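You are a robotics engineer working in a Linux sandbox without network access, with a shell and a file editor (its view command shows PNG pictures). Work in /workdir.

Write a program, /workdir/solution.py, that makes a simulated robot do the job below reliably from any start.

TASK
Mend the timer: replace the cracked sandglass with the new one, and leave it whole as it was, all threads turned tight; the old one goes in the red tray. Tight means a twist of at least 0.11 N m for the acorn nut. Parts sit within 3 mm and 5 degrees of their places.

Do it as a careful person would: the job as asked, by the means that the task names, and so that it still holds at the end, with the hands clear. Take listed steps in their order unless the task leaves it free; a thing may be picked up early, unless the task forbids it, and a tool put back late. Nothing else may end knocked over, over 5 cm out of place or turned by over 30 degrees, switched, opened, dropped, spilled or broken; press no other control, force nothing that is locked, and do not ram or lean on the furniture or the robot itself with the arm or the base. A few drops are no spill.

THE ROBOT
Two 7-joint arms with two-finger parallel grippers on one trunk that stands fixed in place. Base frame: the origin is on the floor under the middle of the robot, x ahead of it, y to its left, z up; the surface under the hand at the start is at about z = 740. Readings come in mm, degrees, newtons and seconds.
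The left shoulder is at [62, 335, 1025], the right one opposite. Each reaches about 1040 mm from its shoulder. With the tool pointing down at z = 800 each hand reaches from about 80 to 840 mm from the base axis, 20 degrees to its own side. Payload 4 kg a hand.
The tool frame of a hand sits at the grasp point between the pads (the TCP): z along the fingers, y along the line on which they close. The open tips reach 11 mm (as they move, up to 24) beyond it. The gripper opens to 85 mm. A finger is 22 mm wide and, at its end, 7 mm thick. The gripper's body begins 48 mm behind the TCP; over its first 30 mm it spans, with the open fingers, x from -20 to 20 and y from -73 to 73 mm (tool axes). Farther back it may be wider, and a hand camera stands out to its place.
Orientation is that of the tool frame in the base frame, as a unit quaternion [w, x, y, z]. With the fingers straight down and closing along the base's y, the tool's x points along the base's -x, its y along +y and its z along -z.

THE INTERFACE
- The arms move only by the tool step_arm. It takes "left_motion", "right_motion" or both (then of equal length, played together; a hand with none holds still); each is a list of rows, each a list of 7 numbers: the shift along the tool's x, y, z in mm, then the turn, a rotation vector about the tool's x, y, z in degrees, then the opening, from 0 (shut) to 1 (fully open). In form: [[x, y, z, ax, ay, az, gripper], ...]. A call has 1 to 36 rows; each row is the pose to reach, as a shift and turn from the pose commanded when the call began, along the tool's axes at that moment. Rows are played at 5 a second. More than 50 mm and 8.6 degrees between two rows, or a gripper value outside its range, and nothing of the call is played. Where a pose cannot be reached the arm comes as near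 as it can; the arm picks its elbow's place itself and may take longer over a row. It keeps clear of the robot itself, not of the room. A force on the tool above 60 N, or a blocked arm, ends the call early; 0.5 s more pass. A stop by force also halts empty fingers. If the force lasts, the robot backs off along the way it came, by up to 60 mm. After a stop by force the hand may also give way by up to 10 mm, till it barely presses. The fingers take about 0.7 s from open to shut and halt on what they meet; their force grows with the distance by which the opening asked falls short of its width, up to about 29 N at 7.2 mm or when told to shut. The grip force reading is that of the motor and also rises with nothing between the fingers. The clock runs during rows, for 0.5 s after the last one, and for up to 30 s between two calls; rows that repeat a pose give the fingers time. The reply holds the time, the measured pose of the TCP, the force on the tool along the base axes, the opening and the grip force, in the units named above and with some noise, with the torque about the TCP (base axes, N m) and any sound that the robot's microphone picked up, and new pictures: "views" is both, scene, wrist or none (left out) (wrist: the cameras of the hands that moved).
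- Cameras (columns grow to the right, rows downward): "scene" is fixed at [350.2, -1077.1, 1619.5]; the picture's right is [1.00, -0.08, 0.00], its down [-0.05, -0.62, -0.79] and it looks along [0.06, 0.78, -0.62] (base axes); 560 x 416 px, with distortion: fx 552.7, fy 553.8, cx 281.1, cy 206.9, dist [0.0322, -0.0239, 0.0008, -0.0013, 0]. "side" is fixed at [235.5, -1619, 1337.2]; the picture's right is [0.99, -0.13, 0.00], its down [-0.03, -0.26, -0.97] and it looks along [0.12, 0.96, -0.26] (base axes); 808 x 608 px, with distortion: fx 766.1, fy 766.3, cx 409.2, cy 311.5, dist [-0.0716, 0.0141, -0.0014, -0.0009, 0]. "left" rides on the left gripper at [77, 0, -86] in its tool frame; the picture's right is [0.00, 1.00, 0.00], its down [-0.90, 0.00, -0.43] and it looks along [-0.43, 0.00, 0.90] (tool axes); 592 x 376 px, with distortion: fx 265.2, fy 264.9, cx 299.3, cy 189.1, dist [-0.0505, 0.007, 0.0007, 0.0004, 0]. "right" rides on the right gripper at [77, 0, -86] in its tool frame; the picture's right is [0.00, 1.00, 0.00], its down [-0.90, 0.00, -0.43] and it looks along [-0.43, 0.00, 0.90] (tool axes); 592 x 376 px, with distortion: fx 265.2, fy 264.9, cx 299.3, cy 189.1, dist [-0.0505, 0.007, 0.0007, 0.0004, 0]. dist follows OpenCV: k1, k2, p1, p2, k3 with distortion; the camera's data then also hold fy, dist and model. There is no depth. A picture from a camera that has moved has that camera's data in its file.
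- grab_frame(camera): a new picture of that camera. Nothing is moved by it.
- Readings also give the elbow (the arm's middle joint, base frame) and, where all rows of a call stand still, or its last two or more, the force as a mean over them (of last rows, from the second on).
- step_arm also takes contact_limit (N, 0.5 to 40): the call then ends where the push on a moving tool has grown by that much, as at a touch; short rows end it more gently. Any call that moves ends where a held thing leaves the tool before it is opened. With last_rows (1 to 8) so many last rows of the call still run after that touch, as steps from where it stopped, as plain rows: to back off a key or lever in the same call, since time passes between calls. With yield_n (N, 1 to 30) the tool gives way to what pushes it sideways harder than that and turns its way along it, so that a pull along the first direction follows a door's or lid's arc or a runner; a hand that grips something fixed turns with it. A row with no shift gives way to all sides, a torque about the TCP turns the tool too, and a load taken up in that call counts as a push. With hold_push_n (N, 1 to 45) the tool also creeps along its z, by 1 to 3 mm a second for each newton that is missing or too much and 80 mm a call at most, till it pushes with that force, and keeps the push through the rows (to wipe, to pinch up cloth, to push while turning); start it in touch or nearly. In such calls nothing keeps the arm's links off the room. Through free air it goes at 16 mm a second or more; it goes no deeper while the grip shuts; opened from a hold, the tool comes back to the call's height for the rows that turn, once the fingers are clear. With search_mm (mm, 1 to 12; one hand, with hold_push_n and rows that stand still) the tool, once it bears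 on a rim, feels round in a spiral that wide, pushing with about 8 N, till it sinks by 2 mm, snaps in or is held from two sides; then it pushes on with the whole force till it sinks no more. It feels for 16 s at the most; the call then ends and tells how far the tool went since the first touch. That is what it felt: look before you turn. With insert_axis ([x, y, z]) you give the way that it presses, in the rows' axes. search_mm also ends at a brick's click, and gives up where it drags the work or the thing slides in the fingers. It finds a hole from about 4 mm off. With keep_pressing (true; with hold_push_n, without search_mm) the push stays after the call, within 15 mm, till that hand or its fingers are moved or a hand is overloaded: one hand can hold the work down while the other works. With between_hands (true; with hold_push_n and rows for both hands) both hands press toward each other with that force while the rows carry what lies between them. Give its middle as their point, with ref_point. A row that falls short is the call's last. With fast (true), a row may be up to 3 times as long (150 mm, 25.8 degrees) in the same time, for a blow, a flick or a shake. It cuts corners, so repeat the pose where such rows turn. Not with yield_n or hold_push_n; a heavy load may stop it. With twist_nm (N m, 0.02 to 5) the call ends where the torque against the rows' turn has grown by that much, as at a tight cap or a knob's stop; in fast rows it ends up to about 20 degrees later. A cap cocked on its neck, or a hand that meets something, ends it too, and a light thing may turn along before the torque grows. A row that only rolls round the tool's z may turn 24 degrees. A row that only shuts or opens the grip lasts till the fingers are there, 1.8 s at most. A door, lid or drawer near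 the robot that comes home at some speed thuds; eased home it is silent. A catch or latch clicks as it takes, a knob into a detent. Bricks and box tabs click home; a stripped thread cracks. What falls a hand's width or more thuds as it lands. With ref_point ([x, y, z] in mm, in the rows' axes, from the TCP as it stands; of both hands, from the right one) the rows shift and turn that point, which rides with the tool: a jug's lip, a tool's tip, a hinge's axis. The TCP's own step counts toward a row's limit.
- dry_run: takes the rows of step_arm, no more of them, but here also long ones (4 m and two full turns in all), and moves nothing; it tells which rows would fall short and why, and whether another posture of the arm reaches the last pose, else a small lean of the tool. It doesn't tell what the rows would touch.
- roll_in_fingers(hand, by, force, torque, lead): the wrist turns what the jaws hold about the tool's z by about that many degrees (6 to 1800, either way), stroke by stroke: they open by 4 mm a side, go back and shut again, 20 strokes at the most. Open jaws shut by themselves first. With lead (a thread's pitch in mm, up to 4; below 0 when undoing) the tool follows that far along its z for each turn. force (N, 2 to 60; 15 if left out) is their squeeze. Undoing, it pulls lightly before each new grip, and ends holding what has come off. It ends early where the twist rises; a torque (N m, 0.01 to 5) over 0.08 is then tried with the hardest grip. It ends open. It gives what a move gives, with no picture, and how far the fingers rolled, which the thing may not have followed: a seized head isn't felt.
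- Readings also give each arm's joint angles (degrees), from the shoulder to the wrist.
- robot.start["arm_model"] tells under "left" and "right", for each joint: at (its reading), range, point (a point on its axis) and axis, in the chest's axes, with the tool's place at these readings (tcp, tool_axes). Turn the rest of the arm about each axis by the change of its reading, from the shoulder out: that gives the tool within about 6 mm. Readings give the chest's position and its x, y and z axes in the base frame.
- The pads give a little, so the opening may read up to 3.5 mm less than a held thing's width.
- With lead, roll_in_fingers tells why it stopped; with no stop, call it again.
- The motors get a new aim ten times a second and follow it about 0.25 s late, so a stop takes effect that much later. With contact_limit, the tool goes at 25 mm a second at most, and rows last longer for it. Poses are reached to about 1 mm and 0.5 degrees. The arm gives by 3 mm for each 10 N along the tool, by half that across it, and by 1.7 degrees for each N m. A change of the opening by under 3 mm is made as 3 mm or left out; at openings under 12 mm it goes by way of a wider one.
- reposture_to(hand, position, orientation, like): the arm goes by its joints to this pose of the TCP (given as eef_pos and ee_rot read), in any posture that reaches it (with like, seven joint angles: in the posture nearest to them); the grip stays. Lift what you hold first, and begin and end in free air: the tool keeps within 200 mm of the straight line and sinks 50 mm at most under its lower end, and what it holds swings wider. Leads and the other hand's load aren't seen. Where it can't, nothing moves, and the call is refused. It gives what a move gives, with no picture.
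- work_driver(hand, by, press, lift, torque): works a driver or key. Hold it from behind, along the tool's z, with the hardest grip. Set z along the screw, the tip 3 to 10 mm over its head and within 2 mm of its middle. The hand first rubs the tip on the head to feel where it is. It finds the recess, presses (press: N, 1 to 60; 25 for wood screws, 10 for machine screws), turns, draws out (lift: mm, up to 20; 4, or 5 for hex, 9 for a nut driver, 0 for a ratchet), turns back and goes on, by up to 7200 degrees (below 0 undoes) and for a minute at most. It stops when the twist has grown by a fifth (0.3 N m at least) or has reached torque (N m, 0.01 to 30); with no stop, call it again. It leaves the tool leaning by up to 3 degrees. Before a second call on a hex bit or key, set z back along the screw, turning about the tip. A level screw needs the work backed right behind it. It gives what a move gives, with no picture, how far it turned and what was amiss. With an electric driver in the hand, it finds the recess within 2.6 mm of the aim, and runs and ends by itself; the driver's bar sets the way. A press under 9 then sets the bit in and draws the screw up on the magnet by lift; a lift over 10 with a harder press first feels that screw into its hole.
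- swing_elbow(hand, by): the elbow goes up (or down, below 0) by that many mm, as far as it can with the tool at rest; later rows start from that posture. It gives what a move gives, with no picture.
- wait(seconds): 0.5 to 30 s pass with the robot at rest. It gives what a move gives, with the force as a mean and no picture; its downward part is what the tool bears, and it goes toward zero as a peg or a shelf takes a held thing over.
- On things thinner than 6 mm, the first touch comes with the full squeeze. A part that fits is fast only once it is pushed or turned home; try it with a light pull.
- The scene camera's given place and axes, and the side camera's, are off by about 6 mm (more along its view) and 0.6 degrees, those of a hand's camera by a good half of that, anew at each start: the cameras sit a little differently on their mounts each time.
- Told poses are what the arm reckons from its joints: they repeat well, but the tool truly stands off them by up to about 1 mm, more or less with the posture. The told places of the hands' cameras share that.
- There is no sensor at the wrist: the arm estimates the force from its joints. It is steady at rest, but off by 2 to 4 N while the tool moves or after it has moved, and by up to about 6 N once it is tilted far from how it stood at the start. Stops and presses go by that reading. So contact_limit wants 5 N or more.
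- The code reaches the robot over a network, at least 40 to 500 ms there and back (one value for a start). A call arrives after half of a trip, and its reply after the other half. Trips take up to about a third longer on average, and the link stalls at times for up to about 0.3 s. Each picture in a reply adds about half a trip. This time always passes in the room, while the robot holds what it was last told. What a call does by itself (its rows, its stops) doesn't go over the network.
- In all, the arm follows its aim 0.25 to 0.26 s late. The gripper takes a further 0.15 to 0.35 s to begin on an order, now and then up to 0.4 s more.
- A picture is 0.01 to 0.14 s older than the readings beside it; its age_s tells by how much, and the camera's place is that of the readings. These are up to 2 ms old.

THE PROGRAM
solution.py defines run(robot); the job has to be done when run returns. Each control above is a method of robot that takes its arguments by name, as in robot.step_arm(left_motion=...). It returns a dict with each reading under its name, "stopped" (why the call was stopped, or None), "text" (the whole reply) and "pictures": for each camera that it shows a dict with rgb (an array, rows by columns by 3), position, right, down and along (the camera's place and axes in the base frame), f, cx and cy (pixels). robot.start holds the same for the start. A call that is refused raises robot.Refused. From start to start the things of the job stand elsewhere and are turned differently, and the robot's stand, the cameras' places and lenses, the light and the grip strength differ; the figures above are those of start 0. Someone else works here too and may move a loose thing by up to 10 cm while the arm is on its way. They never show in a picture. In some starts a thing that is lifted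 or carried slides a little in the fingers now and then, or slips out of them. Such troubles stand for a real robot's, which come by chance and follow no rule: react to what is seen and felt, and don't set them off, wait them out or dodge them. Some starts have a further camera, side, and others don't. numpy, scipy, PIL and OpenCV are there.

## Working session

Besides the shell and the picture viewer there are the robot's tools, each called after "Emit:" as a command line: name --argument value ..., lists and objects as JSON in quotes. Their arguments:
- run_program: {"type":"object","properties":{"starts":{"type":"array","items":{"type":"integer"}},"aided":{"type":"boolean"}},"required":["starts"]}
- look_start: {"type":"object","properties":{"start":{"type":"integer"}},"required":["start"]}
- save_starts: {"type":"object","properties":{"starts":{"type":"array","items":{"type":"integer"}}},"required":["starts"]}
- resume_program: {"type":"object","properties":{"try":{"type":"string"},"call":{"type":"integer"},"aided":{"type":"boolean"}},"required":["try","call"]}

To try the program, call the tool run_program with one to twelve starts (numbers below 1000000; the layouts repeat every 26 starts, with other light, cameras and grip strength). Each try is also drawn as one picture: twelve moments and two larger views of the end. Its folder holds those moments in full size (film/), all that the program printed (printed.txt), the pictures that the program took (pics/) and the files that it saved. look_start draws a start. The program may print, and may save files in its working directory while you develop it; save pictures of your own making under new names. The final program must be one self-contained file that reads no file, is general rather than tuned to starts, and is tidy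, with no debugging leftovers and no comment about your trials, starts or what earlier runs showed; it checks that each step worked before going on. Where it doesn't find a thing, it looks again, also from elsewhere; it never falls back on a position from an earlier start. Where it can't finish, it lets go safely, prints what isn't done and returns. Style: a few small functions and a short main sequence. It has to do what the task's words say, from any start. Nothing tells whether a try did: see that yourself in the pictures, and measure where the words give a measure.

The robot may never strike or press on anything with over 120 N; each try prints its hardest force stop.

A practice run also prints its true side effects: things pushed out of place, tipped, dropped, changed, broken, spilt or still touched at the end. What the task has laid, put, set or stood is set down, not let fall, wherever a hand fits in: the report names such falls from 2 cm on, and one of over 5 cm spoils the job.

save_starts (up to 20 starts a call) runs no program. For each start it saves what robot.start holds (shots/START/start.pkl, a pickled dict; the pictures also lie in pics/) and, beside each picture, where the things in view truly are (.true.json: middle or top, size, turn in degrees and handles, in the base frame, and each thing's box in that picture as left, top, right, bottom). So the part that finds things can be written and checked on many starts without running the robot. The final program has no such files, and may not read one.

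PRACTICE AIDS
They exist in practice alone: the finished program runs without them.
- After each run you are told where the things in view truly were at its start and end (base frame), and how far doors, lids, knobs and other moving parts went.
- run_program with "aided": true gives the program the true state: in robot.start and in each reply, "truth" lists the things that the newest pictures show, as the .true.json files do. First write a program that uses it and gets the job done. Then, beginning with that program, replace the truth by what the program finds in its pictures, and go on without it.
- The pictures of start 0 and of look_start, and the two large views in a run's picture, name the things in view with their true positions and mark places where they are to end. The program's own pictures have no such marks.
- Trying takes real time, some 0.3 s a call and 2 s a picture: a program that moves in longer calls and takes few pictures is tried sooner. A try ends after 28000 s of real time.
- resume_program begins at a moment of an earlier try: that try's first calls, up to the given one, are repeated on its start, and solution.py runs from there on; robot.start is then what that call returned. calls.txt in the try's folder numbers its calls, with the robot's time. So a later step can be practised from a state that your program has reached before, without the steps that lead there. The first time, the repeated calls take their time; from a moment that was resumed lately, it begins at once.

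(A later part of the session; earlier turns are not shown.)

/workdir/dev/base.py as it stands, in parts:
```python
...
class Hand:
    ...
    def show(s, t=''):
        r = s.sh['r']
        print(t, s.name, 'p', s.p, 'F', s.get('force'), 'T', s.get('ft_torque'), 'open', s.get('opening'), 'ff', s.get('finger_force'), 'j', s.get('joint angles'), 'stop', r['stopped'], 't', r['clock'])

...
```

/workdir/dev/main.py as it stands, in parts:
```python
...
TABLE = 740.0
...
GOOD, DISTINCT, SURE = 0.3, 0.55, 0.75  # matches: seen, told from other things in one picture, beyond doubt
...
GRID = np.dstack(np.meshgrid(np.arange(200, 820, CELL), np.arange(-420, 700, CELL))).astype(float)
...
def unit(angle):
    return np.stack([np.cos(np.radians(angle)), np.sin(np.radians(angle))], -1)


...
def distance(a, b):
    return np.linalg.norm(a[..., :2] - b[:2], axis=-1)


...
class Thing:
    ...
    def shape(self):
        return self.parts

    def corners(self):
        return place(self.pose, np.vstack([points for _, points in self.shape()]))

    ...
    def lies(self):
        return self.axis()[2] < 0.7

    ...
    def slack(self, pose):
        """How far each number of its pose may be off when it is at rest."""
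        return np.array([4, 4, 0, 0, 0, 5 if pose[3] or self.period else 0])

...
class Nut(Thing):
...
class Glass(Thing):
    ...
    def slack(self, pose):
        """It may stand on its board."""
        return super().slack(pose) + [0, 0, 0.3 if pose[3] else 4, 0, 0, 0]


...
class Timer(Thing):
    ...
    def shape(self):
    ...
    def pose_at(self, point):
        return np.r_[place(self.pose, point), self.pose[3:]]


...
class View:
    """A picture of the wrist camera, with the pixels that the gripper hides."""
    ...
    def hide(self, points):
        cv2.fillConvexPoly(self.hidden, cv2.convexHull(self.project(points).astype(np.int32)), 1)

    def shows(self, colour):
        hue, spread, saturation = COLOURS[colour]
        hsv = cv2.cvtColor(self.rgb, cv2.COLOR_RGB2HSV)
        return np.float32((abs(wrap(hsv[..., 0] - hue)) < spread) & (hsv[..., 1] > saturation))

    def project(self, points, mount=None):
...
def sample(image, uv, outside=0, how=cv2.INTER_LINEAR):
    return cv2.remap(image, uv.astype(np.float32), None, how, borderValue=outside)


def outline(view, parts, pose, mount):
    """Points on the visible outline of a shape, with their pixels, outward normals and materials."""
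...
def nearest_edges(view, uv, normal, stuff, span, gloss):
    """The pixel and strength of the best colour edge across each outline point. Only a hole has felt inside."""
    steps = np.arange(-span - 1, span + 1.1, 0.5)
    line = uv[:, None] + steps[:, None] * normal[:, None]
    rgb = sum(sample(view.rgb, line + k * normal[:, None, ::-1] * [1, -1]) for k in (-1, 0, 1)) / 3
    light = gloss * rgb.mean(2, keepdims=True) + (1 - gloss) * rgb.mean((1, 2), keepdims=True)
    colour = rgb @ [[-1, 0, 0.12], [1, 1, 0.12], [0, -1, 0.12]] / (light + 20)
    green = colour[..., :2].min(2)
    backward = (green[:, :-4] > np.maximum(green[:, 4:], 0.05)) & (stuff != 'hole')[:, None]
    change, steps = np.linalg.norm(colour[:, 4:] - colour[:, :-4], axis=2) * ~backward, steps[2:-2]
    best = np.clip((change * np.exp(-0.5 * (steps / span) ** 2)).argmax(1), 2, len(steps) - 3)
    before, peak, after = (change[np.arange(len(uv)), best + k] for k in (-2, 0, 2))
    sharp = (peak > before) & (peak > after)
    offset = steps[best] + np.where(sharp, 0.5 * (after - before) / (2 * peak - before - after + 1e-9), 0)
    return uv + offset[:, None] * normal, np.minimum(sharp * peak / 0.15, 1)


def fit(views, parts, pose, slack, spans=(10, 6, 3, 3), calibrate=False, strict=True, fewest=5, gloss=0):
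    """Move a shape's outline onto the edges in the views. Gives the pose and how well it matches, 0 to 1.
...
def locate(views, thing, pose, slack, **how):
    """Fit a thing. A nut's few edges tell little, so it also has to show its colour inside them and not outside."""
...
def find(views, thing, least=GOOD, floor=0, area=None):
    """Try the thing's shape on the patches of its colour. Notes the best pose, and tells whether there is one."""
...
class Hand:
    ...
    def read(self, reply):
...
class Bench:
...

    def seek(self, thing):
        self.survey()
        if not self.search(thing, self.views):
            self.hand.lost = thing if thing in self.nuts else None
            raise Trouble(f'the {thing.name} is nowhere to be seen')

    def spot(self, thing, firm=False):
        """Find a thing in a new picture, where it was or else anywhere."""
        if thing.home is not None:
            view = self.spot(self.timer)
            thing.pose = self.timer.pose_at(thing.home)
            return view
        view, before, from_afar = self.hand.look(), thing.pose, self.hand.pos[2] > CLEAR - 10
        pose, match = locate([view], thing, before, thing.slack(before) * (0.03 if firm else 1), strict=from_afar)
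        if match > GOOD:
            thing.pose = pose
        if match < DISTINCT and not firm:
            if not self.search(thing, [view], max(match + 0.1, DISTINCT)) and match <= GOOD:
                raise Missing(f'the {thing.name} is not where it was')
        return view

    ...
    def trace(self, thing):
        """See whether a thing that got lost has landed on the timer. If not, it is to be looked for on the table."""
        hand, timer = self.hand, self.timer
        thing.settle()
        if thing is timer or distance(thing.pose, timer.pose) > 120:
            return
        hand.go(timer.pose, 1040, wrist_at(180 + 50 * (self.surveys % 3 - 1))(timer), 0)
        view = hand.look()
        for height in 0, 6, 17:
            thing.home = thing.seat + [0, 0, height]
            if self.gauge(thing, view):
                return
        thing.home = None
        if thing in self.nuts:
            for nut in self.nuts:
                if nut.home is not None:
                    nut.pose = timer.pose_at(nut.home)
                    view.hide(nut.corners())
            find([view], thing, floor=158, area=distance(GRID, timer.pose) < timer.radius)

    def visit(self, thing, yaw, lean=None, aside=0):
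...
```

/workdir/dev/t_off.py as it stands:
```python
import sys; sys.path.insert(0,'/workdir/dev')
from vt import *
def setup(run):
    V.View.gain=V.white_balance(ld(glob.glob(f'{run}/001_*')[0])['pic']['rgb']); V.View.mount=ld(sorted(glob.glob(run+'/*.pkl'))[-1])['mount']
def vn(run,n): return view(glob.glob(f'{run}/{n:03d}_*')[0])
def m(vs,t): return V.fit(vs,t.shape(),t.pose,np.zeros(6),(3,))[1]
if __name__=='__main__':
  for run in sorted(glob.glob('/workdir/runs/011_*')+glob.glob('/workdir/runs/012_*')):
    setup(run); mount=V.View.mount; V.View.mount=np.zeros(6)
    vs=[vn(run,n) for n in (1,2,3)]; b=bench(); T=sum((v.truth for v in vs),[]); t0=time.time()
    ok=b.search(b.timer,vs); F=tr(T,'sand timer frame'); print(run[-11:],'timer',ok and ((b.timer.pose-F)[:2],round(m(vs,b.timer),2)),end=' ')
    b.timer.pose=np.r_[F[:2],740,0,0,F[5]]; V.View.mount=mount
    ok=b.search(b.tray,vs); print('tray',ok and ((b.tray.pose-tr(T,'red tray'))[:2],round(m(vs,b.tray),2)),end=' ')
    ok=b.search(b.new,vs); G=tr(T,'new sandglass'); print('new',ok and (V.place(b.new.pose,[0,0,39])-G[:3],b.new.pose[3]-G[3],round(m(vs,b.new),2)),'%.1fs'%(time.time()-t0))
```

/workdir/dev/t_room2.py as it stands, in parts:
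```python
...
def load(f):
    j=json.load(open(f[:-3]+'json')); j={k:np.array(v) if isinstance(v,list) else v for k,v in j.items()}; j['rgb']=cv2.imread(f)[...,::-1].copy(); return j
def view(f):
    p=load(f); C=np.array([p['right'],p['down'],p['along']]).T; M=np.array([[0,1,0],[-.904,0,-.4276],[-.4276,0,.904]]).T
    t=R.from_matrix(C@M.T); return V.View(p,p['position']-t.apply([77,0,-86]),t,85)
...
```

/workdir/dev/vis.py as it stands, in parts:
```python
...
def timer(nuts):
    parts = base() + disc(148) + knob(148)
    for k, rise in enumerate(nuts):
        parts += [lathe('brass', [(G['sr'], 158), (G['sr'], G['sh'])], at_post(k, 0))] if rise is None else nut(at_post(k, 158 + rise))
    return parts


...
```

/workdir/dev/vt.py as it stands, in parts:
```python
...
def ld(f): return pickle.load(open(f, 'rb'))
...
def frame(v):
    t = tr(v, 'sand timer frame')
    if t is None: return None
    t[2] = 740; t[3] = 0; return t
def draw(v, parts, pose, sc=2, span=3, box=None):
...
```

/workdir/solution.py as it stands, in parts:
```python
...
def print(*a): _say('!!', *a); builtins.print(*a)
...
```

Emit:
run_program --starts '[4,20,10,11,12,13,0,15,1]' --aided true

```text
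start 4: the program ran to its end; ended at 825 s after 391 calls; force stops 0; side effects: none; picture: runs/026_start4/film.png
truly, at the start (base frame, mm): sand timer frame middle [599.0, 76.0, 823.0], turned -100.0 degrees; new sandglass middle [329.0, 328.0, 765.0], turned -99.0 degrees; timer top plate middle [599.0, 76.0, 904.0], turned -100.0 degrees; acorn nut middle [649.0, 67.0, 909.0], turned -100.0 degrees; acorn nut middle [583.0, 123.0, 909.0], turned -100.0 degrees; acorn nut middle [567.0, 38.0, 909.0], turned -100.0 degrees; cracked sandglass middle [599.0, 76.0, 823.0], turned -100.0 degrees; red tray top [437.0, -210.0, 744.0], turned -107.0 degrees; glass board middle [487.0, 255.0, 744.0], turned -88.0 degrees; red tray middle [437.0, -210.0, 755.0], turned -107.0 degrees
truly, at the end (base frame, mm): sand timer frame middle [598.0, 71.0, 823.0], turned -97.0 degrees; new sandglass middle [598.0, 72.0, 823.0], turned -62.0 degrees; timer top plate middle [380.0, 76.0, 760.0], turned -129.0 degrees; acorn nut middle [449.0, -49.0, 751.0], turned -116.0 degrees; acorn nut middle [621.0, 297.0, 751.0], turned -82.0 degrees; acorn nut middle [484.0, -84.0, 751.0], turned -115.0 degrees; cracked sandglass middle [436.0, -210.0, 809.0], turned -157.0 degrees; red tray top [437.0, -210.0, 744.0], turned -107.0 degrees; glass board middle [487.0, 255.0, 744.0], turned -88.0 degrees
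discard_old_glass: injected slip
The timer is mended.

start 20: the program ran to its end; ended at 684 s after 346 calls; force stops 0; side effects: none; picture: runs/026_start20/film.png
truly, at the start (base frame, mm): sand timer frame middle [453.0, 103.0, 823.0], turned -120.0 degrees; new sandglass middle [422.0, 347.0, 813.0], turned -165.0 degrees; timer top plate middle [453.0, 103.0, 904.0], turned -120.0 degrees; acorn nut middle [497.0, 77.0, 909.0], turned -120.0 degrees; acorn nut middle [453.0, 153.0, 909.0], turned -120.0 degrees; acorn nut middle [410.0, 78.0, 909.0], turned -120.0 degrees; cracked sandglass middle [453.0, 103.0, 823.0], turned -120.0 degrees; red tray top [472.0, -142.0, 744.0], turned -72.0 degrees; red tray middle [472.0, -142.0, 755.0], turned -72.0 degrees; glass board middle [484.0, 348.0, 744.0], turned -91.0 degrees
truly, at the end (base frame, mm): sand timer frame middle [448.0, 95.0, 823.0], turned -117.0 degrees; new sandglass middle [448.0, 95.0, 823.0], turned 83.0 degrees; timer top plate middle [620.0, 511.0, 760.0], turned -71.0 degrees; acorn nut middle [616.0, 339.0, 751.0], turned -78.0 degrees; acorn nut middle [608.0, 259.0, 751.0], turned -106.0 degrees; acorn nut middle [621.0, 196.0, 751.0], turned -102.0 degrees; cracked sandglass middle [472.0, -143.0, 809.0], turned -12.0 degrees; red tray top [472.0, -142.0, 744.0], turned -72.0 degrees; red tray middle [472.0, -142.0, 755.0], turned -72.0 degrees; glass board middle [484.0, 348.0, 744.0], turned -91.0 degrees; sand timer leaflet middle [812.0, 53.0, 873.0], turned -87.0 degrees
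discard_old_glass: injected slip
The timer is mended.

start 10: the program ran to its end; ended at 754 s after 348 calls; force stops 0; side effects: none; picture: runs/026_start10/film.png
truly, at the start (base frame, mm): sand timer frame middle [575.0, 24.0, 823.0], turned -77.0 degrees; new sandglass middle [423.0, 218.0, 813.0], turned -141.0 degrees; timer top plate middle [575.0, 24.0, 904.0], turned -77.0 degrees; acorn nut middle [624.0, 35.0, 909.0], turned -77.0 degrees; acorn nut middle [541.0, 60.0, 909.0], turned -77.0 degrees; acorn nut middle [561.0, -24.0, 909.0], turned -77.0 degrees; cracked sandglass middle [575.0, 24.0, 823.0], turned -77.0 degrees; red tray top [473.0, -257.0, 744.0], turned -86.0 degrees; red tray middle [473.0, -257.0, 755.0], turned -86.0 degrees; glass board middle [441.0, 218.0, 744.0], turned -97.0 degrees
truly, at the end (base frame, mm): sand timer frame middle [584.0, 20.0, 823.0], turned -79.0 degrees; new sandglass middle [584.0, 20.0, 823.0], turned 140.0 degrees; timer top plate middle [485.0, 408.0, 760.0], turned -80.0 degrees; acorn nut middle [581.0, 313.0, 751.0], turned -51.0 degrees; acorn nut middle [622.0, 240.0, 751.0], turned -57.0 degrees; acorn nut middle [578.0, 212.0, 751.0], turned -61.0 degrees; cracked sandglass middle [471.0, -255.0, 809.0], turned 22.0 degrees; red tray top [473.0, -257.0, 744.0], turned -86.0 degrees; glass board middle [441.0, 218.0, 744.0], turned -97.0 degrees
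discard_old_glass: injected slip
The timer is mended.

start 11: the program ran to its end; ended at 632 s after 296 calls; force stops 0; side effects: none; picture: runs/026_start11/film.png
truly, at the start (base frame, mm): sand timer frame middle [533.0, 217.0, 823.0], turned -136.0 degrees; new sandglass middle [512.0, 392.0, 813.0], turned 128.0 degrees; timer top plate middle [532.0, 217.0, 904.0], turned -136.0 degrees; acorn nut middle [567.0, 181.0, 909.0], turned -136.0 degrees; acorn nut middle [547.0, 265.0, 909.0], turned -136.0 degrees; acorn nut middle [484.0, 205.0, 909.0], turned -136.0 degrees; cracked sandglass middle [533.0, 217.0, 823.0], turned -136.0 degrees; red tray top [453.0, -61.0, 744.0], turned -59.0 degrees; glass board middle [462.0, 413.0, 744.0], turned -94.0 degrees; red tray middle [453.0, -61.0, 755.0], turned -59.0 degrees
truly, at the end (base frame, mm): sand timer frame middle [528.0, 211.0, 823.0], turned -130.0 degrees; new sandglass middle [528.0, 210.0, 823.0], turned 122.0 degrees; timer top plate middle [612.0, 564.0, 760.0], turned -67.0 degrees; acorn nut middle [368.0, 103.0, 751.0], turned -163.0 degrees; acorn nut middle [575.0, 24.0, 751.0], turned -165.0 degrees; acorn nut middle [407.0, 67.0, 751.0], turned -147.0 degrees; cracked sandglass middle [454.0, -61.0, 809.0], turned 170.0 degrees; red tray top [453.0, -61.0, 744.0], turned -59.0 degrees; red tray middle [453.0, -61.0, 755.0], turned -59.0 degrees
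discard_old_glass: injected slip
The timer is mended.

start 12: the program ran to its end; ended at 702 s after 342 calls; force stops 0; side effects: none; picture: runs/026_start12/film.png
truly, at the start (base frame, mm): sand timer frame middle [496.0, 50.0, 823.0], turned -129.0 degrees; new sandglass middle [544.0, 224.0, 813.0], turned -33.0 degrees; timer top plate middle [496.0, 50.0, 904.0], turned -129.0 degrees; acorn nut middle [535.0, 19.0, 909.0], turned -129.0 degrees; acorn nut middle [504.0, 99.0, 909.0], turned -129.0 degrees; acorn nut middle [449.0, 32.0, 909.0], turned -129.0 degrees; cracked sandglass middle [496.0, 50.0, 823.0], turned -129.0 degrees; red tray top [566.0, -232.0, 744.0], turned -70.0 degrees; red tray middle [566.0, -232.0, 755.0], turned -70.0 degrees
truly, at the end (base frame, mm): sand timer frame middle [490.0, 47.0, 823.0], turned -128.0 degrees; new sandglass middle [489.0, 47.0, 823.0], turned -40.0 degrees; timer top plate middle [588.0, 452.0, 760.0], turned -77.0 degrees; acorn nut middle [424.0, 316.0, 751.0], turned -101.0 degrees; acorn nut middle [420.0, -148.0, 751.0], turned -156.0 degrees; acorn nut middle [440.0, 368.0, 751.0], turned -89.0 degrees; cracked sandglass middle [565.0, -229.0, 809.0], turned -42.0 degrees; red tray top [566.0, -232.0, 744.0], turned -70.0 degrees; glass board middle [580.0, 258.0, 744.0], turned -78.0 degrees
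discard_old_glass: injected slip
The timer is mended.

start 13: the program ran to its end; ended at 976 s after 389 calls; force stops 0; side effects: none; picture: runs/026_start13/film.png
truly, at the start (base frame, mm): sand timer frame middle [623.0, 121.0, 823.0], turned -111.0 degrees; new sandglass middle [585.0, 364.0, 813.0], turned -143.0 degrees; timer top plate middle [623.0, 121.0, 904.0], turned -111.0 degrees; acorn nut middle [670.0, 103.0, 909.0], turned -111.0 degrees; acorn nut middle [615.0, 170.0, 909.0], turned -111.0 degrees; acorn nut middle [584.0, 89.0, 909.0], turned -111.0 degrees; cracked sandglass middle [623.0, 121.0, 823.0], turned -111.0 degrees; red tray top [522.0, -107.0, 744.0], turned -85.0 degrees; glass board middle [539.0, 340.0, 744.0], turned -80.0 degrees; red tray middle [522.0, -107.0, 755.0], turned -85.0 degrees
truly, at the end (base frame, mm): sand timer frame middle [624.0, 115.0, 823.0], turned -110.0 degrees; new sandglass middle [624.0, 116.0, 823.0], turned 106.0 degrees; timer top plate middle [423.0, 508.0, 760.0], turned -63.0 degrees; acorn nut middle [444.0, 188.0, 751.0], turned -109.0 degrees; acorn nut middle [473.0, 236.0, 751.0], turned -110.0 degrees; acorn nut middle [464.0, 15.0, 751.0], turned -127.0 degrees; cracked sandglass middle [521.0, -111.0, 809.0], turned -145.0 degrees; red tray top [522.0, -111.0, 744.0], turned -86.0 degrees; red tray middle [522.0, -111.0, 755.0], turned -86.0 degrees; glass board middle [539.0, 340.0, 744.0], turned -80.0 degrees
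discard_old_glass: injected slip
discard_old_glass: the fingers did not close on the part
discard_old_glass: the old sandglass is not where it was
discard_old_glass: the fingers did not close on the part
The timer is mended.

start 0: the program ran to its end; ended at 629 s after 319 calls; force stops 0; side effects: none; picture: runs/026_start0/film.png
truly, at the start (base frame, mm): sand timer frame middle [346.0, -36.0, 823.0], turned -133.0 degrees; new sandglass middle [542.0, 189.0, 813.0], turned 55.0 degrees; timer top plate middle [346.0, -36.0, 904.0], turned -133.0 degrees; acorn nut middle [382.0, -71.0, 909.0], turned -133.0 degrees; acorn nut middle [357.0, 12.0, 909.0], turned -133.0 degrees; acorn nut middle [298.0, -51.0, 909.0], turned -133.0 degrees; cracked sandglass middle [346.0, -36.0, 823.0], turned -133.0 degrees; red tray top [473.0, -296.0, 744.0], turned -90.0 degrees; red tray middle [473.0, -296.0, 755.0], turned -90.0 degrees; glass board middle [492.0, 192.0, 744.0], turned -80.0 degrees
truly, at the end (base frame, mm): sand timer frame middle [340.0, -41.0, 823.0], turned -128.0 degrees; new sandglass middle [340.0, -42.0, 823.0], turned -164.0 degrees; timer top plate middle [485.0, 380.0, 760.0], turned -83.0 degrees; acorn nut middle [513.0, 39.0, 751.0], turned -111.0 degrees; acorn nut middle [561.0, 7.0, 751.0], turned -122.0 degrees; acorn nut middle [533.0, -41.0, 751.0], turned -115.0 degrees; cracked sandglass middle [473.0, -296.0, 809.0], turned -87.0 degrees; red tray top [473.0, -296.0, 744.0], turned -90.0 degrees; glass board middle [491.0, 192.0, 744.0], turned -80.0 degrees; red tray middle [473.0, -296.0, 755.0], turned -90.0 degrees
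insert_new_glass: injected slip
The timer is mended.

start 15: the program ran to its end; ended at 902 s after 363 calls; force stops 0; side effects: none; picture: runs/026_start15/film.png
truly, at the start (base frame, mm): sand timer frame middle [492.0, 86.0, 823.0], turned -85.0 degrees; new sandglass middle [513.0, 292.0, 813.0], turned 141.0 degrees; timer top plate middle [492.0, 86.0, 904.0], turned -85.0 degrees; acorn nut middle [542.0, 91.0, 909.0], turned -85.0 degrees; acorn nut middle [463.0, 127.0, 909.0], turned -85.0 degrees; acorn nut middle [471.0, 41.0, 909.0], turned -85.0 degrees; cracked sandglass middle [492.0, 86.0, 823.0], turned -85.0 degrees; red tray top [461.0, -168.0, 744.0], turned -127.0 degrees; red tray middle [461.0, -168.0, 755.0], turned -127.0 degrees; glass board middle [454.0, 299.0, 744.0], turned -80.0 degrees
truly, at the end (base frame, mm): sand timer frame middle [484.0, 90.0, 823.0], turned -80.0 degrees; new sandglass middle [513.0, 292.0, 813.0], turned 141.0 degrees; timer top plate middle [484.0, 90.0, 904.0], turned -80.0 degrees; acorn nut middle [483.0, 49.0, 909.0], turned -1.0 degrees; acorn nut middle [375.0, -68.0, 751.0], turned -125.0 degrees; acorn nut middle [336.0, -33.0, 751.0], turned -101.0 degrees; cracked sandglass middle [484.0, 90.0, 823.0], turned -80.0 degrees; red tray top [461.0, -168.0, 744.0], turned -127.0 degrees; glass board middle [454.0, 299.0, 744.0], turned -80.0 degrees; red tray middle [461.0, -168.0, 755.0], turned -127.0 degrees
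unscrew: the acorn nut slipped out of the fingers
unscrew: the acorn nut is nowhere to be seen
unscrew: the acorn nut is nowhere to be seen
unscrew: the acorn nut is nowhere to be seen
unscrew: the acorn nut is nowhere to be seen
unscrew: the acorn nut is nowhere to be seen
unscrew: the acorn nut is nowhere to be seen
unscrew: the acorn nut is nowhere to be seen
unscrew: the acorn nut is nowhere to be seen
unscrew: the acorn nut is nowhere to be seen
Not done: unscrew, remove plate, discard old glass, insert new glass, replace plate, screw on, return timer

start 1: the program ran to its end; ended at 691 s after 350 calls; force stops 0; side effects: none; picture: runs/026_start1/film.png
truly, at the start (base frame, mm): sand timer frame middle [536.0, 79.0, 823.0], turned -121.0 degrees; new sandglass middle [529.0, 286.0, 813.0], turned -68.0 degrees; timer top plate middle [535.0, 79.0, 904.0], turned -121.0 degrees; acorn nut middle [579.0, 53.0, 909.0], turned -121.0 degrees; acorn nut middle [536.0, 129.0, 909.0], turned -121.0 degrees; acorn nut middle [492.0, 54.0, 909.0], turned -121.0 degrees; cracked sandglass middle [536.0, 79.0, 823.0], turned -121.0 degrees; red tray top [573.0, -187.0, 744.0], turned -67.0 degrees; red tray middle [573.0, -187.0, 755.0], turned -67.0 degrees
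truly, at the end (base frame, mm): sand timer frame middle [533.0, 77.0, 823.0], turned -118.0 degrees; new sandglass middle [534.0, 77.0, 823.0], turned 25.0 degrees; timer top plate middle [612.0, 459.0, 760.0], turned -77.0 degrees; acorn nut middle [408.0, -81.0, 751.0], turned -138.0 degrees; acorn nut middle [468.0, -97.0, 751.0], turned -145.0 degrees; acorn nut middle [415.0, -153.0, 751.0], turned -140.0 degrees; cracked sandglass middle [572.0, -187.0, 809.0], turned -77.0 degrees; red tray top [573.0, -187.0, 744.0], turned -67.0 degrees; glass board middle [555.0, 280.0, 744.0], turned -102.0 degrees
insert_new_glass: injected slip
The timer is mended.
```

```bash
cd /workdir && cp dev/main.py solution.py; cp dev/main.py dev/main_v8.py; grep -B4 -A26 "slipped" runs/026_start15/log.txt | cut -c1-180; cd dev; cat > t_n15.py <<'E'
from t_off import *
run='/workdir/runs/026_start15'; setup(run); ims=[]
for f in sorted(glob.glob(run+'/*.pkl')):
    v=view(f)
    if abs(v.tcp[2]-1040)<3 and len(ims)<3:
        print(f[-18:],[ (t['centre'],t['tilt'],t['yaw']) for t in v.truth if t['name']=='acorn nut' and t['centre'][2]>800])
        c=v.project(np.array([484,90,900.])); ims.append(draw(v,None,None,sc=4,box=(c[0]-70,c[1]-70,140,140)))
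show(ims,3)
E
python3 t_n15.py
```

```text
394  #38 spot timer [482.2  90.2 739.2  40. ] m 0.81 err [-1.8  0.2 -0.8] tilt 0 dyaw 0.0 hand [531.7  98.4 927.2] 36 -0 j3 -71.7
409  #39 spot timer [482.3  90.6 739.2  40.6] m 0.81 err [-1.7  0.6 -0.8] tilt 0 dyaw 0.6 hand [531.   98.8 928. ] 36 0 j3 -71.8
422  #40 spot timer [482.5  90.5 739.2  40.4] m 0.81 err [-1.5  0.5 -0.8] tilt 0 dyaw 0.4 hand [532.5 100.6 928.5] 36 -0 j3 -72.2
436    stop [463.6, 31.4, 964.8] [2.1, 2.2, 0.2] stopped in row 8 (left hand): the held thing left the tool; the commanded pose is now the measured one 
436 !! unscrew: the acorn nut slipped out of the fingers
446    zfit 0.11 m 0.09
446    zfit -0.01 m 0.11
446    zfit -0.36 m 0.08
446  find acorn nut 1 158 >0.30 2.7s True [480.1  50.  908.5 119.    0.  258.5] m 0.41 err [-3.3  1.1 -0.7] tilt 0
451  find acorn nut 1 0 >0.55 1.8s False
451  #42 MISSING acorn nut m 0.02 err [-3.3  1.1 -0.7] tilt 0
463  find acorn nut 3 0 >0.30 7.7s False
463 !! unscrew: the acorn nut is nowhere to be seen
479    zfit -0.14 m 0.06
479    zfit -0.17 m 0.08
479    zfit -0.03 m 0.07
479  find acorn nut 1 158 >0.30 3.2s True [478.8  48.9 908.5 119.    0.  297. ] m 0.36 err [-4.6 -0.3 -0.7] tilt 0
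486  find acorn nut 1 0 >0.55 1.7s False
486  #47 MISSING acorn nut m 0.11 err [-4.6 -0.3 -0.7] tilt 0
497  find acorn nut 3 0 >0.30 6.6s False
497 !! unscrew: the acorn nut is nowhere to be seen
512    zfit 2.76 m 0.22
512    zfit -0.57 m 0.22
512    zfit 1.37 m 0.11
512  find acorn nut 1 158 >0.30 2.6s False
517  find acorn nut 1 0 >0.55 1.0s False
517  #52 MISSING acorn nut m 0.00 err [103.3 116.7  -0.5] tilt 0
527  find acorn nut 3 0 >0.30 5.0s True [763.5  77.  750.5  90.    0.  313.8] m 0.36 err [ 280.2   27.7 -158.5] tilt 0
536  find acorn nut 1 0 >0.55 2.8s False
536  #56 MISSING acorn nut m 0.00 err [ 280.2   27.7 -158.5] tilt 0
551  find acorn nut 3 0 >0.30 5.4s False
15/041_unscrew.pkl [([483.0, 49.0, 909.0], 0, -1.0)]
15/046_unscrew.pkl [([483.0, 49.0, 909.0], 0, -1.0)]
15/051_unscrew.pkl [([483.0, 49.0, 909.0], 0, -1.0)]
```

View /tmp/m.png

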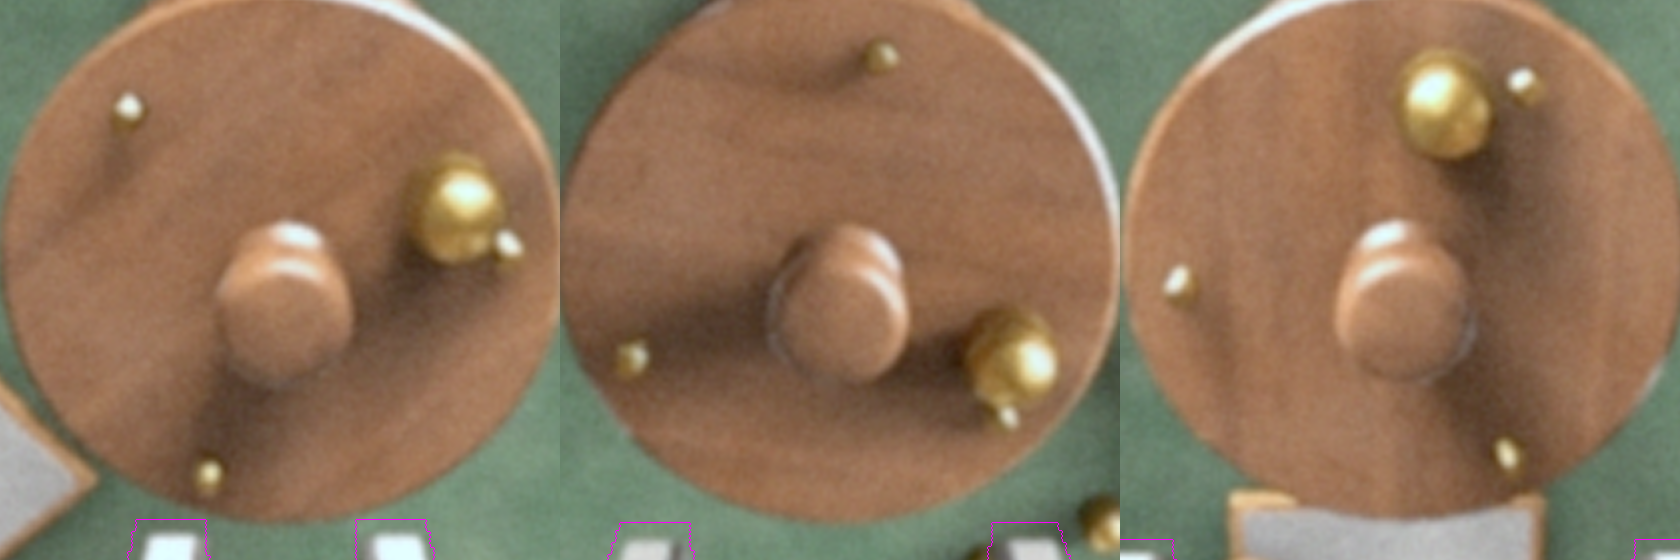

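```bash
cd /workdir/dev; cat > t_n15.py <<'E'
from t_off import *
run='/workdir/runs/026_start15'; setup(run); ims=[]; nut=V.Nut(0)
def parts(v,pose,slack,gloss=.75):
    p,mt=V.fit([v],nut.shape(),pose,slack,gloss=gloss); _,uv,nm,_=V.outline(v,nut.shape(),p,V.View.mount)
    i,o=V.sample(v.shows('brass'),uv[:,None]+nm[:,None]*[[-2.5],[2.5]]).T
    return p,'%s m %.2f in %.2f out %.2f'%((p-pose)[:2],mt,i.mean(),o.mean())
for n in 41,46,51,42,47:
    v=vn(run,n); P=np.array([481.5,49.5,908.5,0,0,0]); 
    p,t=parts(v,P,nut.slack(P)); print(n,t,'| gloss0',parts(v,P,nut.slack(P),0)[1])
    c=v.project(P[:3]); ims.append(draw(v,nut.shape(),p,sc=5,box=(c[0]-35,c[1]-35,70,70)))
    hsv=cv2.cvtColor(v.rgb,cv2.COLOR_RGB2HSV); x,y=int(c[0]),int(c[1]); ims.append(cv2.resize(cv2.applyColorMap(np.clip(hsv[y-35:y+35,x-35:x+35,0]*4,0,255).astype(np.uint8),cv2.COLORMAP_JET),ims[-1].shape[1::-1],interpolation=0))
ims=[cv2.resize(i,(340,340)) for i in ims]
show(ims[::2]+ims[1::2],5)
E
python3 t_n15.py
```

```text
41 [-0.53  1.17] m 0.46 in 0.91 out 0.28 | gloss0 [0.74 0.39] m 0.75 in 0.94 out 0.17
46 [-0.13 -0.38] m 0.51 in 0.71 out 0.17 | gloss0 [0.57 0.25] m 0.61 in 0.69 out 0.18
51 [-1.22  3.55] m 0.44 in 0.50 out 0.44 | gloss0 [0.03 5.17] m 0.55 in 0.41 out 0.50
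42 [ 1.05 -0.29] m 0.61 in 1.00 out 0.16 | gloss0 [ 0.51 -0.28] m 0.54 in 0.98 out 0.18
47 [ 1.21 -0.21] m 0.57 in 1.00 out 0.08 | gloss0 [ 0.89 -0.09] m 0.53 in 1.00 out 0.05
```

View /tmp/m.png

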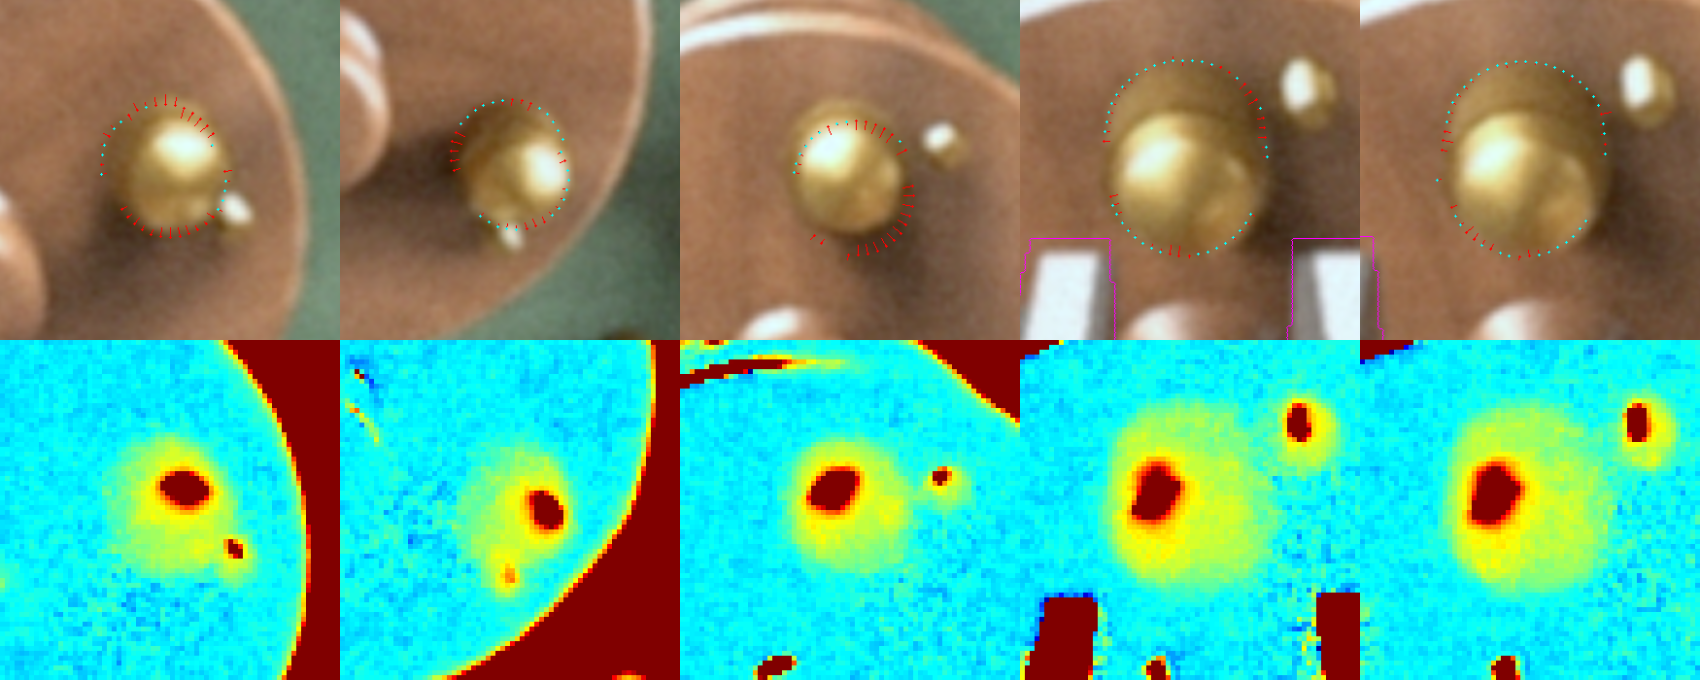

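```bash
cd /workdir/dev; nproc; cat > t_n16.py <<'E'
from t_off import *
from multiprocessing import Pool
import inspect
src=inspect.getsource(V.nearest_edges)
def variant(k):
    s=src
    if k==1: s=s.replace("    change, steps =","    if gloss: backward |= sample(view.shows('brass'), line[:, 4:] + normal[:, None]) > 0.9\n    change, steps =")
    if k==2: s=s.replace("    change, steps =","    if gloss: backward |= sample(view.shows('brass'), line[:, :-4] - normal[:, None]) < 0.1\n    change, steps =")
    if k==3: s=s.replace("    change, steps =","    if gloss: backward |= sample(view.shows('brass'), line[:, 4:] + 2*normal[:, None]) > 0.9\n    change, steps =")
    if k==4: s=s.replace("    change, steps =","    b = sample(view.shows('brass'), line)\n    if gloss: backward |= b[:, 4:] > b[:, :-4]\n    change, steps =")
    exec(s,V.__dict__)
_sh=V.View.shows
def shows(s,c):
    if not hasattr(s,'c'+c): setattr(s,'c'+c,_sh(s,c))
    return getattr(s,'c'+c)
V.View.shows=shows
def job(a):
    run,f,T,floor,k=a; variant(k); setup(run); v=view(f); nut=V.Nut(0); nut.home=None
    ok=V.find([v],nut,.05,floor=floor,area=V.distance(V.GRID,T)<30)
    if not ok: return 0,99,0
    return V.locate([v],nut,nut.pose,np.zeros(6))[1],V.distance(nut.pose,T),nut.lies()==(T[3]>45)
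sets={'high':[],'clear':[],'felt':[],'felt lying':[]}
rng=np.random.default_rng(0)
for run in sorted(glob.glob('/workdir/runs/02[456]_*')):
    setup(run); c={k:[] for k in sets}
    for f in sorted(glob.glob(run+'/*.pkl')):
        d=ld(f)
        if d['load'] or d['p'][2]<955: continue
        v=view(f)
        for t in d['truth']:
            if t['name']!='acorn nut' or 'centre' not in t: continue
            T=np.array([*t['centre'],t['tilt']]); uv=v.project(T[:3]+16*np.c_[V.unit(np.arange(0,360,45)),np.zeros(8)])
            if V.sample(np.float32(v.hidden==0),uv[None]).min()<1: continue
            dd=V.distance(T,d['p'])
            if T[2]>900 and abs(d['p'][2]-1040)<3: c['high'].append((run,f,T,158))
            if T[2]>900 and d['p'][2]<970 and dd<15: c['clear'].append((run,f,T,158))
            if T[2]<753 and d['p'][2]<970 and dd<130: c['felt lying' if T[3]>45 else 'felt'].append((run,f,T,0))
    for k in c: sets[k]+=[c[k][i] for i in rng.permutation(len(c[k]))[:{'high':4,'clear':1,'felt':1,'felt lying':6}[k]]]
with Pool(4) as p:
  for name,S in sets.items():
    for k in range(5):
        r=np.array(p.map(job,[(*s,k) for s in S]),float)
        print(name,len(S),'var',k,'match',np.quantile(r[:,0],[0,.1,.5]),'err',np.quantile(r[:,1],[.5,.9,1]),'right %.2f'%r[:,2].mean(),flush=True)
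E
timeout 570 python3 t_n16.py
```

```text
2
high 11 var 0 match [0.12 0.14 0.52] err [1.95 4.4  8.41] right 0.55
high 11 var 1 match [0.34 0.4  0.67] err [1.8  2.48 2.56] right 0.55
high 11 var 2 match [0.39 0.4  0.55] err [1.79 2.48 2.57] right 0.73
high 11 var 3 match [0.34 0.39 0.56] err [2.1  2.55 2.97] right 0.82
high 11 var 4 match [0.25 0.39 0.53] err [1.78 2.92 3.92] right 0.73
clear 33 var 0 match [0.18 0.24 0.41] err [0.88 4.12 6.04] right 0.79
clear 33 var 1 match [0.18 0.29 0.44] err [0.8  1.48 4.9 ] right 0.85
clear 33 var 2 match [0.14 0.16 0.31] err [1.17 2.4  6.81] right 0.45
clear 33 var 3 match [0.23 0.29 0.42] err [0.87 1.59 5.91] right 0.85
clear 33 var 4 match [0.18 0.25 0.4 ] err [1.04 4.75 6.11] right 0.64
felt 18 var 0 match [0.36 0.6  0.78] err [1.84 3.27 8.08] right 0.94
felt 18 var 1 match [0.33 0.6  0.78] err [1.74 3.26 7.91] right 0.89
felt 18 var 2 match [0.36 0.61 0.74] err [1.95 3.27 8.12] right 0.89
felt 18 var 3 match [0.32 0.6  0.79] err [1.74 3.25 8.65] right 0.89
felt 18 var 4 match [0.37 0.63 0.78] err [1.9  3.26 8.14] right 0.94
felt lying 9 var 0 match [0.68 0.68 0.85] err [2.58 6.33 6.85] right 1.00
felt lying 9 var 1 match [0.7  0.7  0.82] err [2.42 6.32 6.83] right 1.00
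felt lying 9 var 2 match [0.69 0.7  0.82] err [2.42 5.7  6.18] right 1.00
felt lying 9 var 3 match [0.7  0.7  0.85] err [2.53 6.33 6.83] right 1.00
felt lying 9 var 4 match [0.64 0.68 0.85] err [2.39 4.19 6.18] right 1.00
```

```bash
cd /workdir/dev; python3 - <<'E'
s=open('t_n16.py').read().split("with Pool(4)")[0]
open('t_n17.py','w').write(s+'''
pickle.dump(sets,open('/tmp/sets.pkl','wb'))
variant(1); nut=V.Nut(0); rows=[]
for run,f,T,fl in sets['clear']:
    setup(run); v=view(f); P=np.r_[T[:2],908.5,T[3],0,0]
    if T[3]>45: continue
    p,mt=V.fit([v],nut.shape(),P,nut.slack(P),gloss=.75); _,uv,nm,st=V.outline(v,nut.shape(),p,V.View.mount)
    e,w=V.nearest_edges(v,uv,nm,st,3,.75)
    q=uv[:,None]+nm[:,None]*[[-2.5],[2.5]]; i,o=V.sample(v.shows('brass'),q).T; hsv=cv2.cvtColor(v.rgb,cv2.COLOR_RGB2HSV); h=np.median(V.sample(hsv[...,0].copy(),q),0)
    c=v.project(P[:3]); rows.append((mt*np.mean(i*(1-o)),'%s z%d m %.2f str %.2f in %.2f out %.2f hue %s'%(run[-11:],T[2],mt,w.mean(),i.mean(),o.mean(),h.round()),cv2.resize(draw(v,nut.shape(),p,sc=4,box=(c[0]-35,c[1]-35,70,70)),(280,280))))
rows.sort(key=lambda r:r[0])
for r in rows[:12]+rows[-3:]: print('%.2f'%r[0],r[1])
show([r[2] for r in rows[:12]],6)
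''')
E
python3 t_n17.py
```

```text
0.24 024_start22 z909 m 0.81 str 0.93 in 0.30 out 0.00 hue [28. 22.]
0.26 /026_start4 z909 m 0.66 str 0.75 in 0.53 out 0.15 hue [30. 23.]
0.29 024_start17 z909 m 0.68 str 0.81 in 0.44 out 0.22 hue [31. 26.]
0.35 026_start10 z909 m 0.78 str 0.89 in 0.46 out 0.06 hue [29. 25.]
0.35 24_start119 z909 m 0.85 str 0.94 in 0.43 out 0.05 hue [29. 23.]
0.36 024_start25 z909 m 0.77 str 0.89 in 0.47 out 0.00 hue [31. 23.]
0.36 026_start15 z909 m 0.70 str 0.78 in 0.52 out 0.02 hue [32. 25.]
0.37 /025_start7 z909 m 0.65 str 0.73 in 0.60 out 0.11 hue [34. 26.]
0.38 /026_start1 z909 m 0.56 str 0.68 in 0.78 out 0.11 hue [34. 26.]
0.40 025_start22 z909 m 0.81 str 0.86 in 0.49 out 0.00 hue [33. 22.]
0.40 /025_start3 z909 m 0.73 str 0.81 in 0.59 out 0.03 hue [33. 24.]
0.41 /025_start8 z909 m 0.61 str 0.73 in 0.72 out 0.08 hue [33. 24.]
0.63 026_start13 z909 m 0.83 str 0.88 in 0.77 out 0.00 hue [31. 24.]
0.63 024_start19 z909 m 0.69 str 0.82 in 1.00 out 0.08 hue [36. 27.]
0.69 024_start24 z909 m 0.76 str 0.81 in 0.93 out 0.02 hue [34. 24.]
```

View /tmp/m.png

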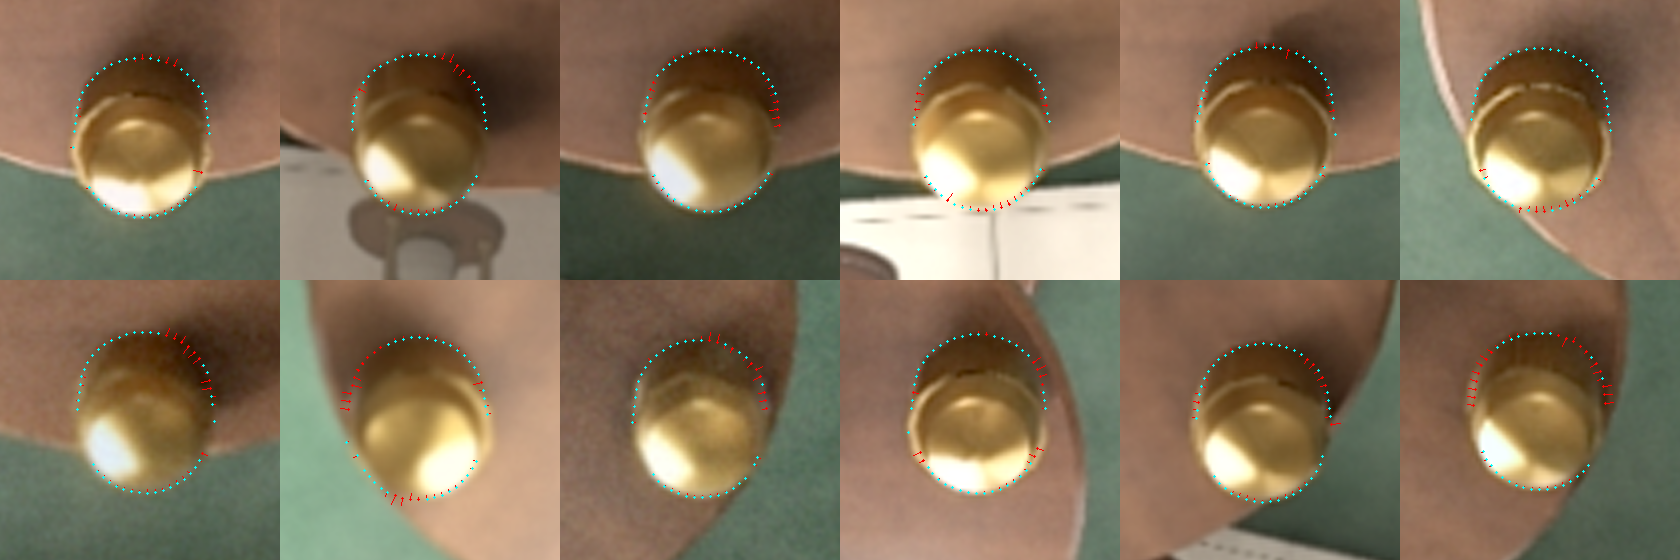

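```bash
cd /workdir/dev; python3 - <<'E'
s=open('t_n16.py').read().split("def job(a)")[0]
open('t_n18.py','w').write(s+'''
sets=pickle.load(open('/tmp/sets.pkl','rb')); lsrc=inspect.getsource(V.locate)
def job(a):
    run,f,T,floor,k,ex=a; variant(k); exec(lsrc.replace('np.mean(inside * (1 - outside))','np.mean(inside * (1 - outside)) ** %s'%ex),V.__dict__)
    setup(run); v=view(f); nut=V.Nut(0); nut.home=None
    ok=V.find([v],nut,.05,floor=floor,area=V.distance(V.GRID,T)<30)
    r=(V.locate([v],nut,nut.pose,np.zeros(6))[1],V.distance(nut.pose,T),nut.lies()==(T[3]>45)) if ok else (0,99,0)
    for t in v.truth:
        if t['name']=='acorn nut' and t['centre'][2]>900: nut.pose=np.r_[t['centre'],0,0,0]; v.hide(nut.corners())
    F=frame(v); ok=V.find([v],nut,.05,floor=floor,area=V.distance(V.GRID,F)<64)
    return (*r,V.locate([v],nut,nut.pose,np.zeros(6))[1] if ok else 0)
with Pool(2) as p:
  for name in 'high','clear':
    S=sets[name]
    for k,ex in (1,1),(1,.5),(3,.5),(0,.5):
        r=np.array(p.map(job,[(*s,k,ex) for s in S]),float)
        print(name,len(S),'var',k,ex,'match',np.quantile(r[:,0],[0,.1,.5]),'err',np.quantile(r[:,1],[.5,.9,1]),'right %.2f'%r[:,2].mean(),'false',np.quantile(r[:,3],[.5,.9,1]),flush=True)
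''')
E
timeout 570 python3 t_n18.py
```

```text
high 11 var 1 1 match [0.34 0.4  0.67] err [1.8  2.48 2.56] right 0.55 false [0.18 0.73 0.73]
high 11 var 1 0.5 match [0.43 0.46 0.7 ] err [1.8  2.56 2.61] right 0.64 false [0.3  0.73 0.73]
high 11 var 3 0.5 match [0.44 0.44 0.61] err [2.1  2.55 2.97] right 0.82 false [0.29 0.73 0.73]
high 11 var 0 0.5 match [0.19 0.25 0.56] err [1.95 4.4  4.55] right 0.64 false [0.3  0.73 0.73]
clear 33 var 1 1 match [0.18 0.29 0.44] err [0.8  1.48 4.9 ] right 0.85 false [0.   0.09 0.25]
clear 33 var 1 0.5 match [0.32 0.45 0.55] err [0.8  1.48 4.9 ] right 0.85 false [0.12 0.18 0.4 ]
clear 33 var 3 0.5 match [0.39 0.43 0.55] err [0.87 1.6  5.91] right 0.85 false [0.13 0.19 0.4 ]
clear 33 var 0 0.5 match [0.33 0.38 0.54] err [0.88 4.12 6.04] right 0.79 false [0.12 0.19 0.4 ]
```

```bash
cd /workdir && python3 - <<'E'
s=open('dev/main.py').read()
def rep(a,b):
    global s
    assert s.count(a)==1,(a,s.count(a)); s=s.replace(a,b)
rep("""    change, steps = np.linalg.norm(colour""","""    if gloss:
        backward |= sample(view.shows('brass'), line[:, 4:] + 1.5 * normal[:, None]) > 0.9
    change, steps = np.linalg.norm(colour""")
rep('''    def seek(self, thing):
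''','''    def search_plate(self, nut, view, least):
        """Look for a loose nut on top of the timer."""
        for other in self.nuts:
            if other.home is not None:
                other.pose = self.timer.pose_at(other.home)
                view.hide(other.corners())
        return find([view], nut, least, floor=158, area=distance(GRID, self.timer.pose) < self.timer.radius)

    def seek(self, thing):
''')
rep("""        pose, match = locate([view], thing, before, thing.slack(before) * (0.03""","""        if thing in self.nuts and before[2] > TABLE + 158 and self.search_plate(thing, view, GOOD / 2):
            return view  # from close by it matches poorly there, as its side mirrors the wood
        pose, match = locate([view], thing, before, thing.slack(before) * (0.03""")
rep("""            for nut in self.nuts:
                if nut.home is not None:
                    nut.pose = timer.pose_at(nut.home)
                    view.hide(nut.corners())
            find([view], thing, floor=158, area=distance(GRID, timer.pose) < timer.radius)
""","""            self.search_plate(thing, view, GOOD)
""")
open('dev/main.py','w').write(s)
E
cd dev; cat > t_n19.py <<'E'
from t_off import *
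ims=[]
for run in sorted(glob.glob('/workdir/runs/02[456]_*')):
    setup(run)
    for f in sorted(glob.glob(run+'/*screw*.pkl')):
        d=ld(f)
        if abs(d['p'][2]-1040)>3 or d['load']: continue
        v=view(f); F=frame(v); nut=V.Nut(0); N=[t for t in v.truth if t['name']=='acorn nut']
        for t in N:
            if t['centre'][2]>900: nut.pose=np.r_[t['centre'],0,0,0]; v.hide(nut.corners())
        nut.pose=None; ok=V.find([v],nut,.05,floor=158,area=V.distance(V.GRID,F)<64); mt=V.locate([v],nut,nut.pose,np.zeros(6))[1] if ok else 0
        print(f[14:30],len(N),'%.2f'%mt, ok and round(V.distance(nut.pose,F)))
        if mt>.25: c=v.project(np.r_[F[:2],900]); ims.append(cv2.resize(draw(v,nut.shape(),nut.pose,sc=2,box=(c[0]-100,max(c[1]-100,0),200,200)),(400,400)))
show(ims,4)
E
python3 t_n19.py
```

```text
024_start21/031_ 3 0.78 26
025_start1/019_u 3 0.00 False
025_start2/023_s 3 0.10 48
026_start15/041_ 3 0.17 70
026_start15/046_ 3 0.21 47
026_start15/051_ 3 0.26 67
```

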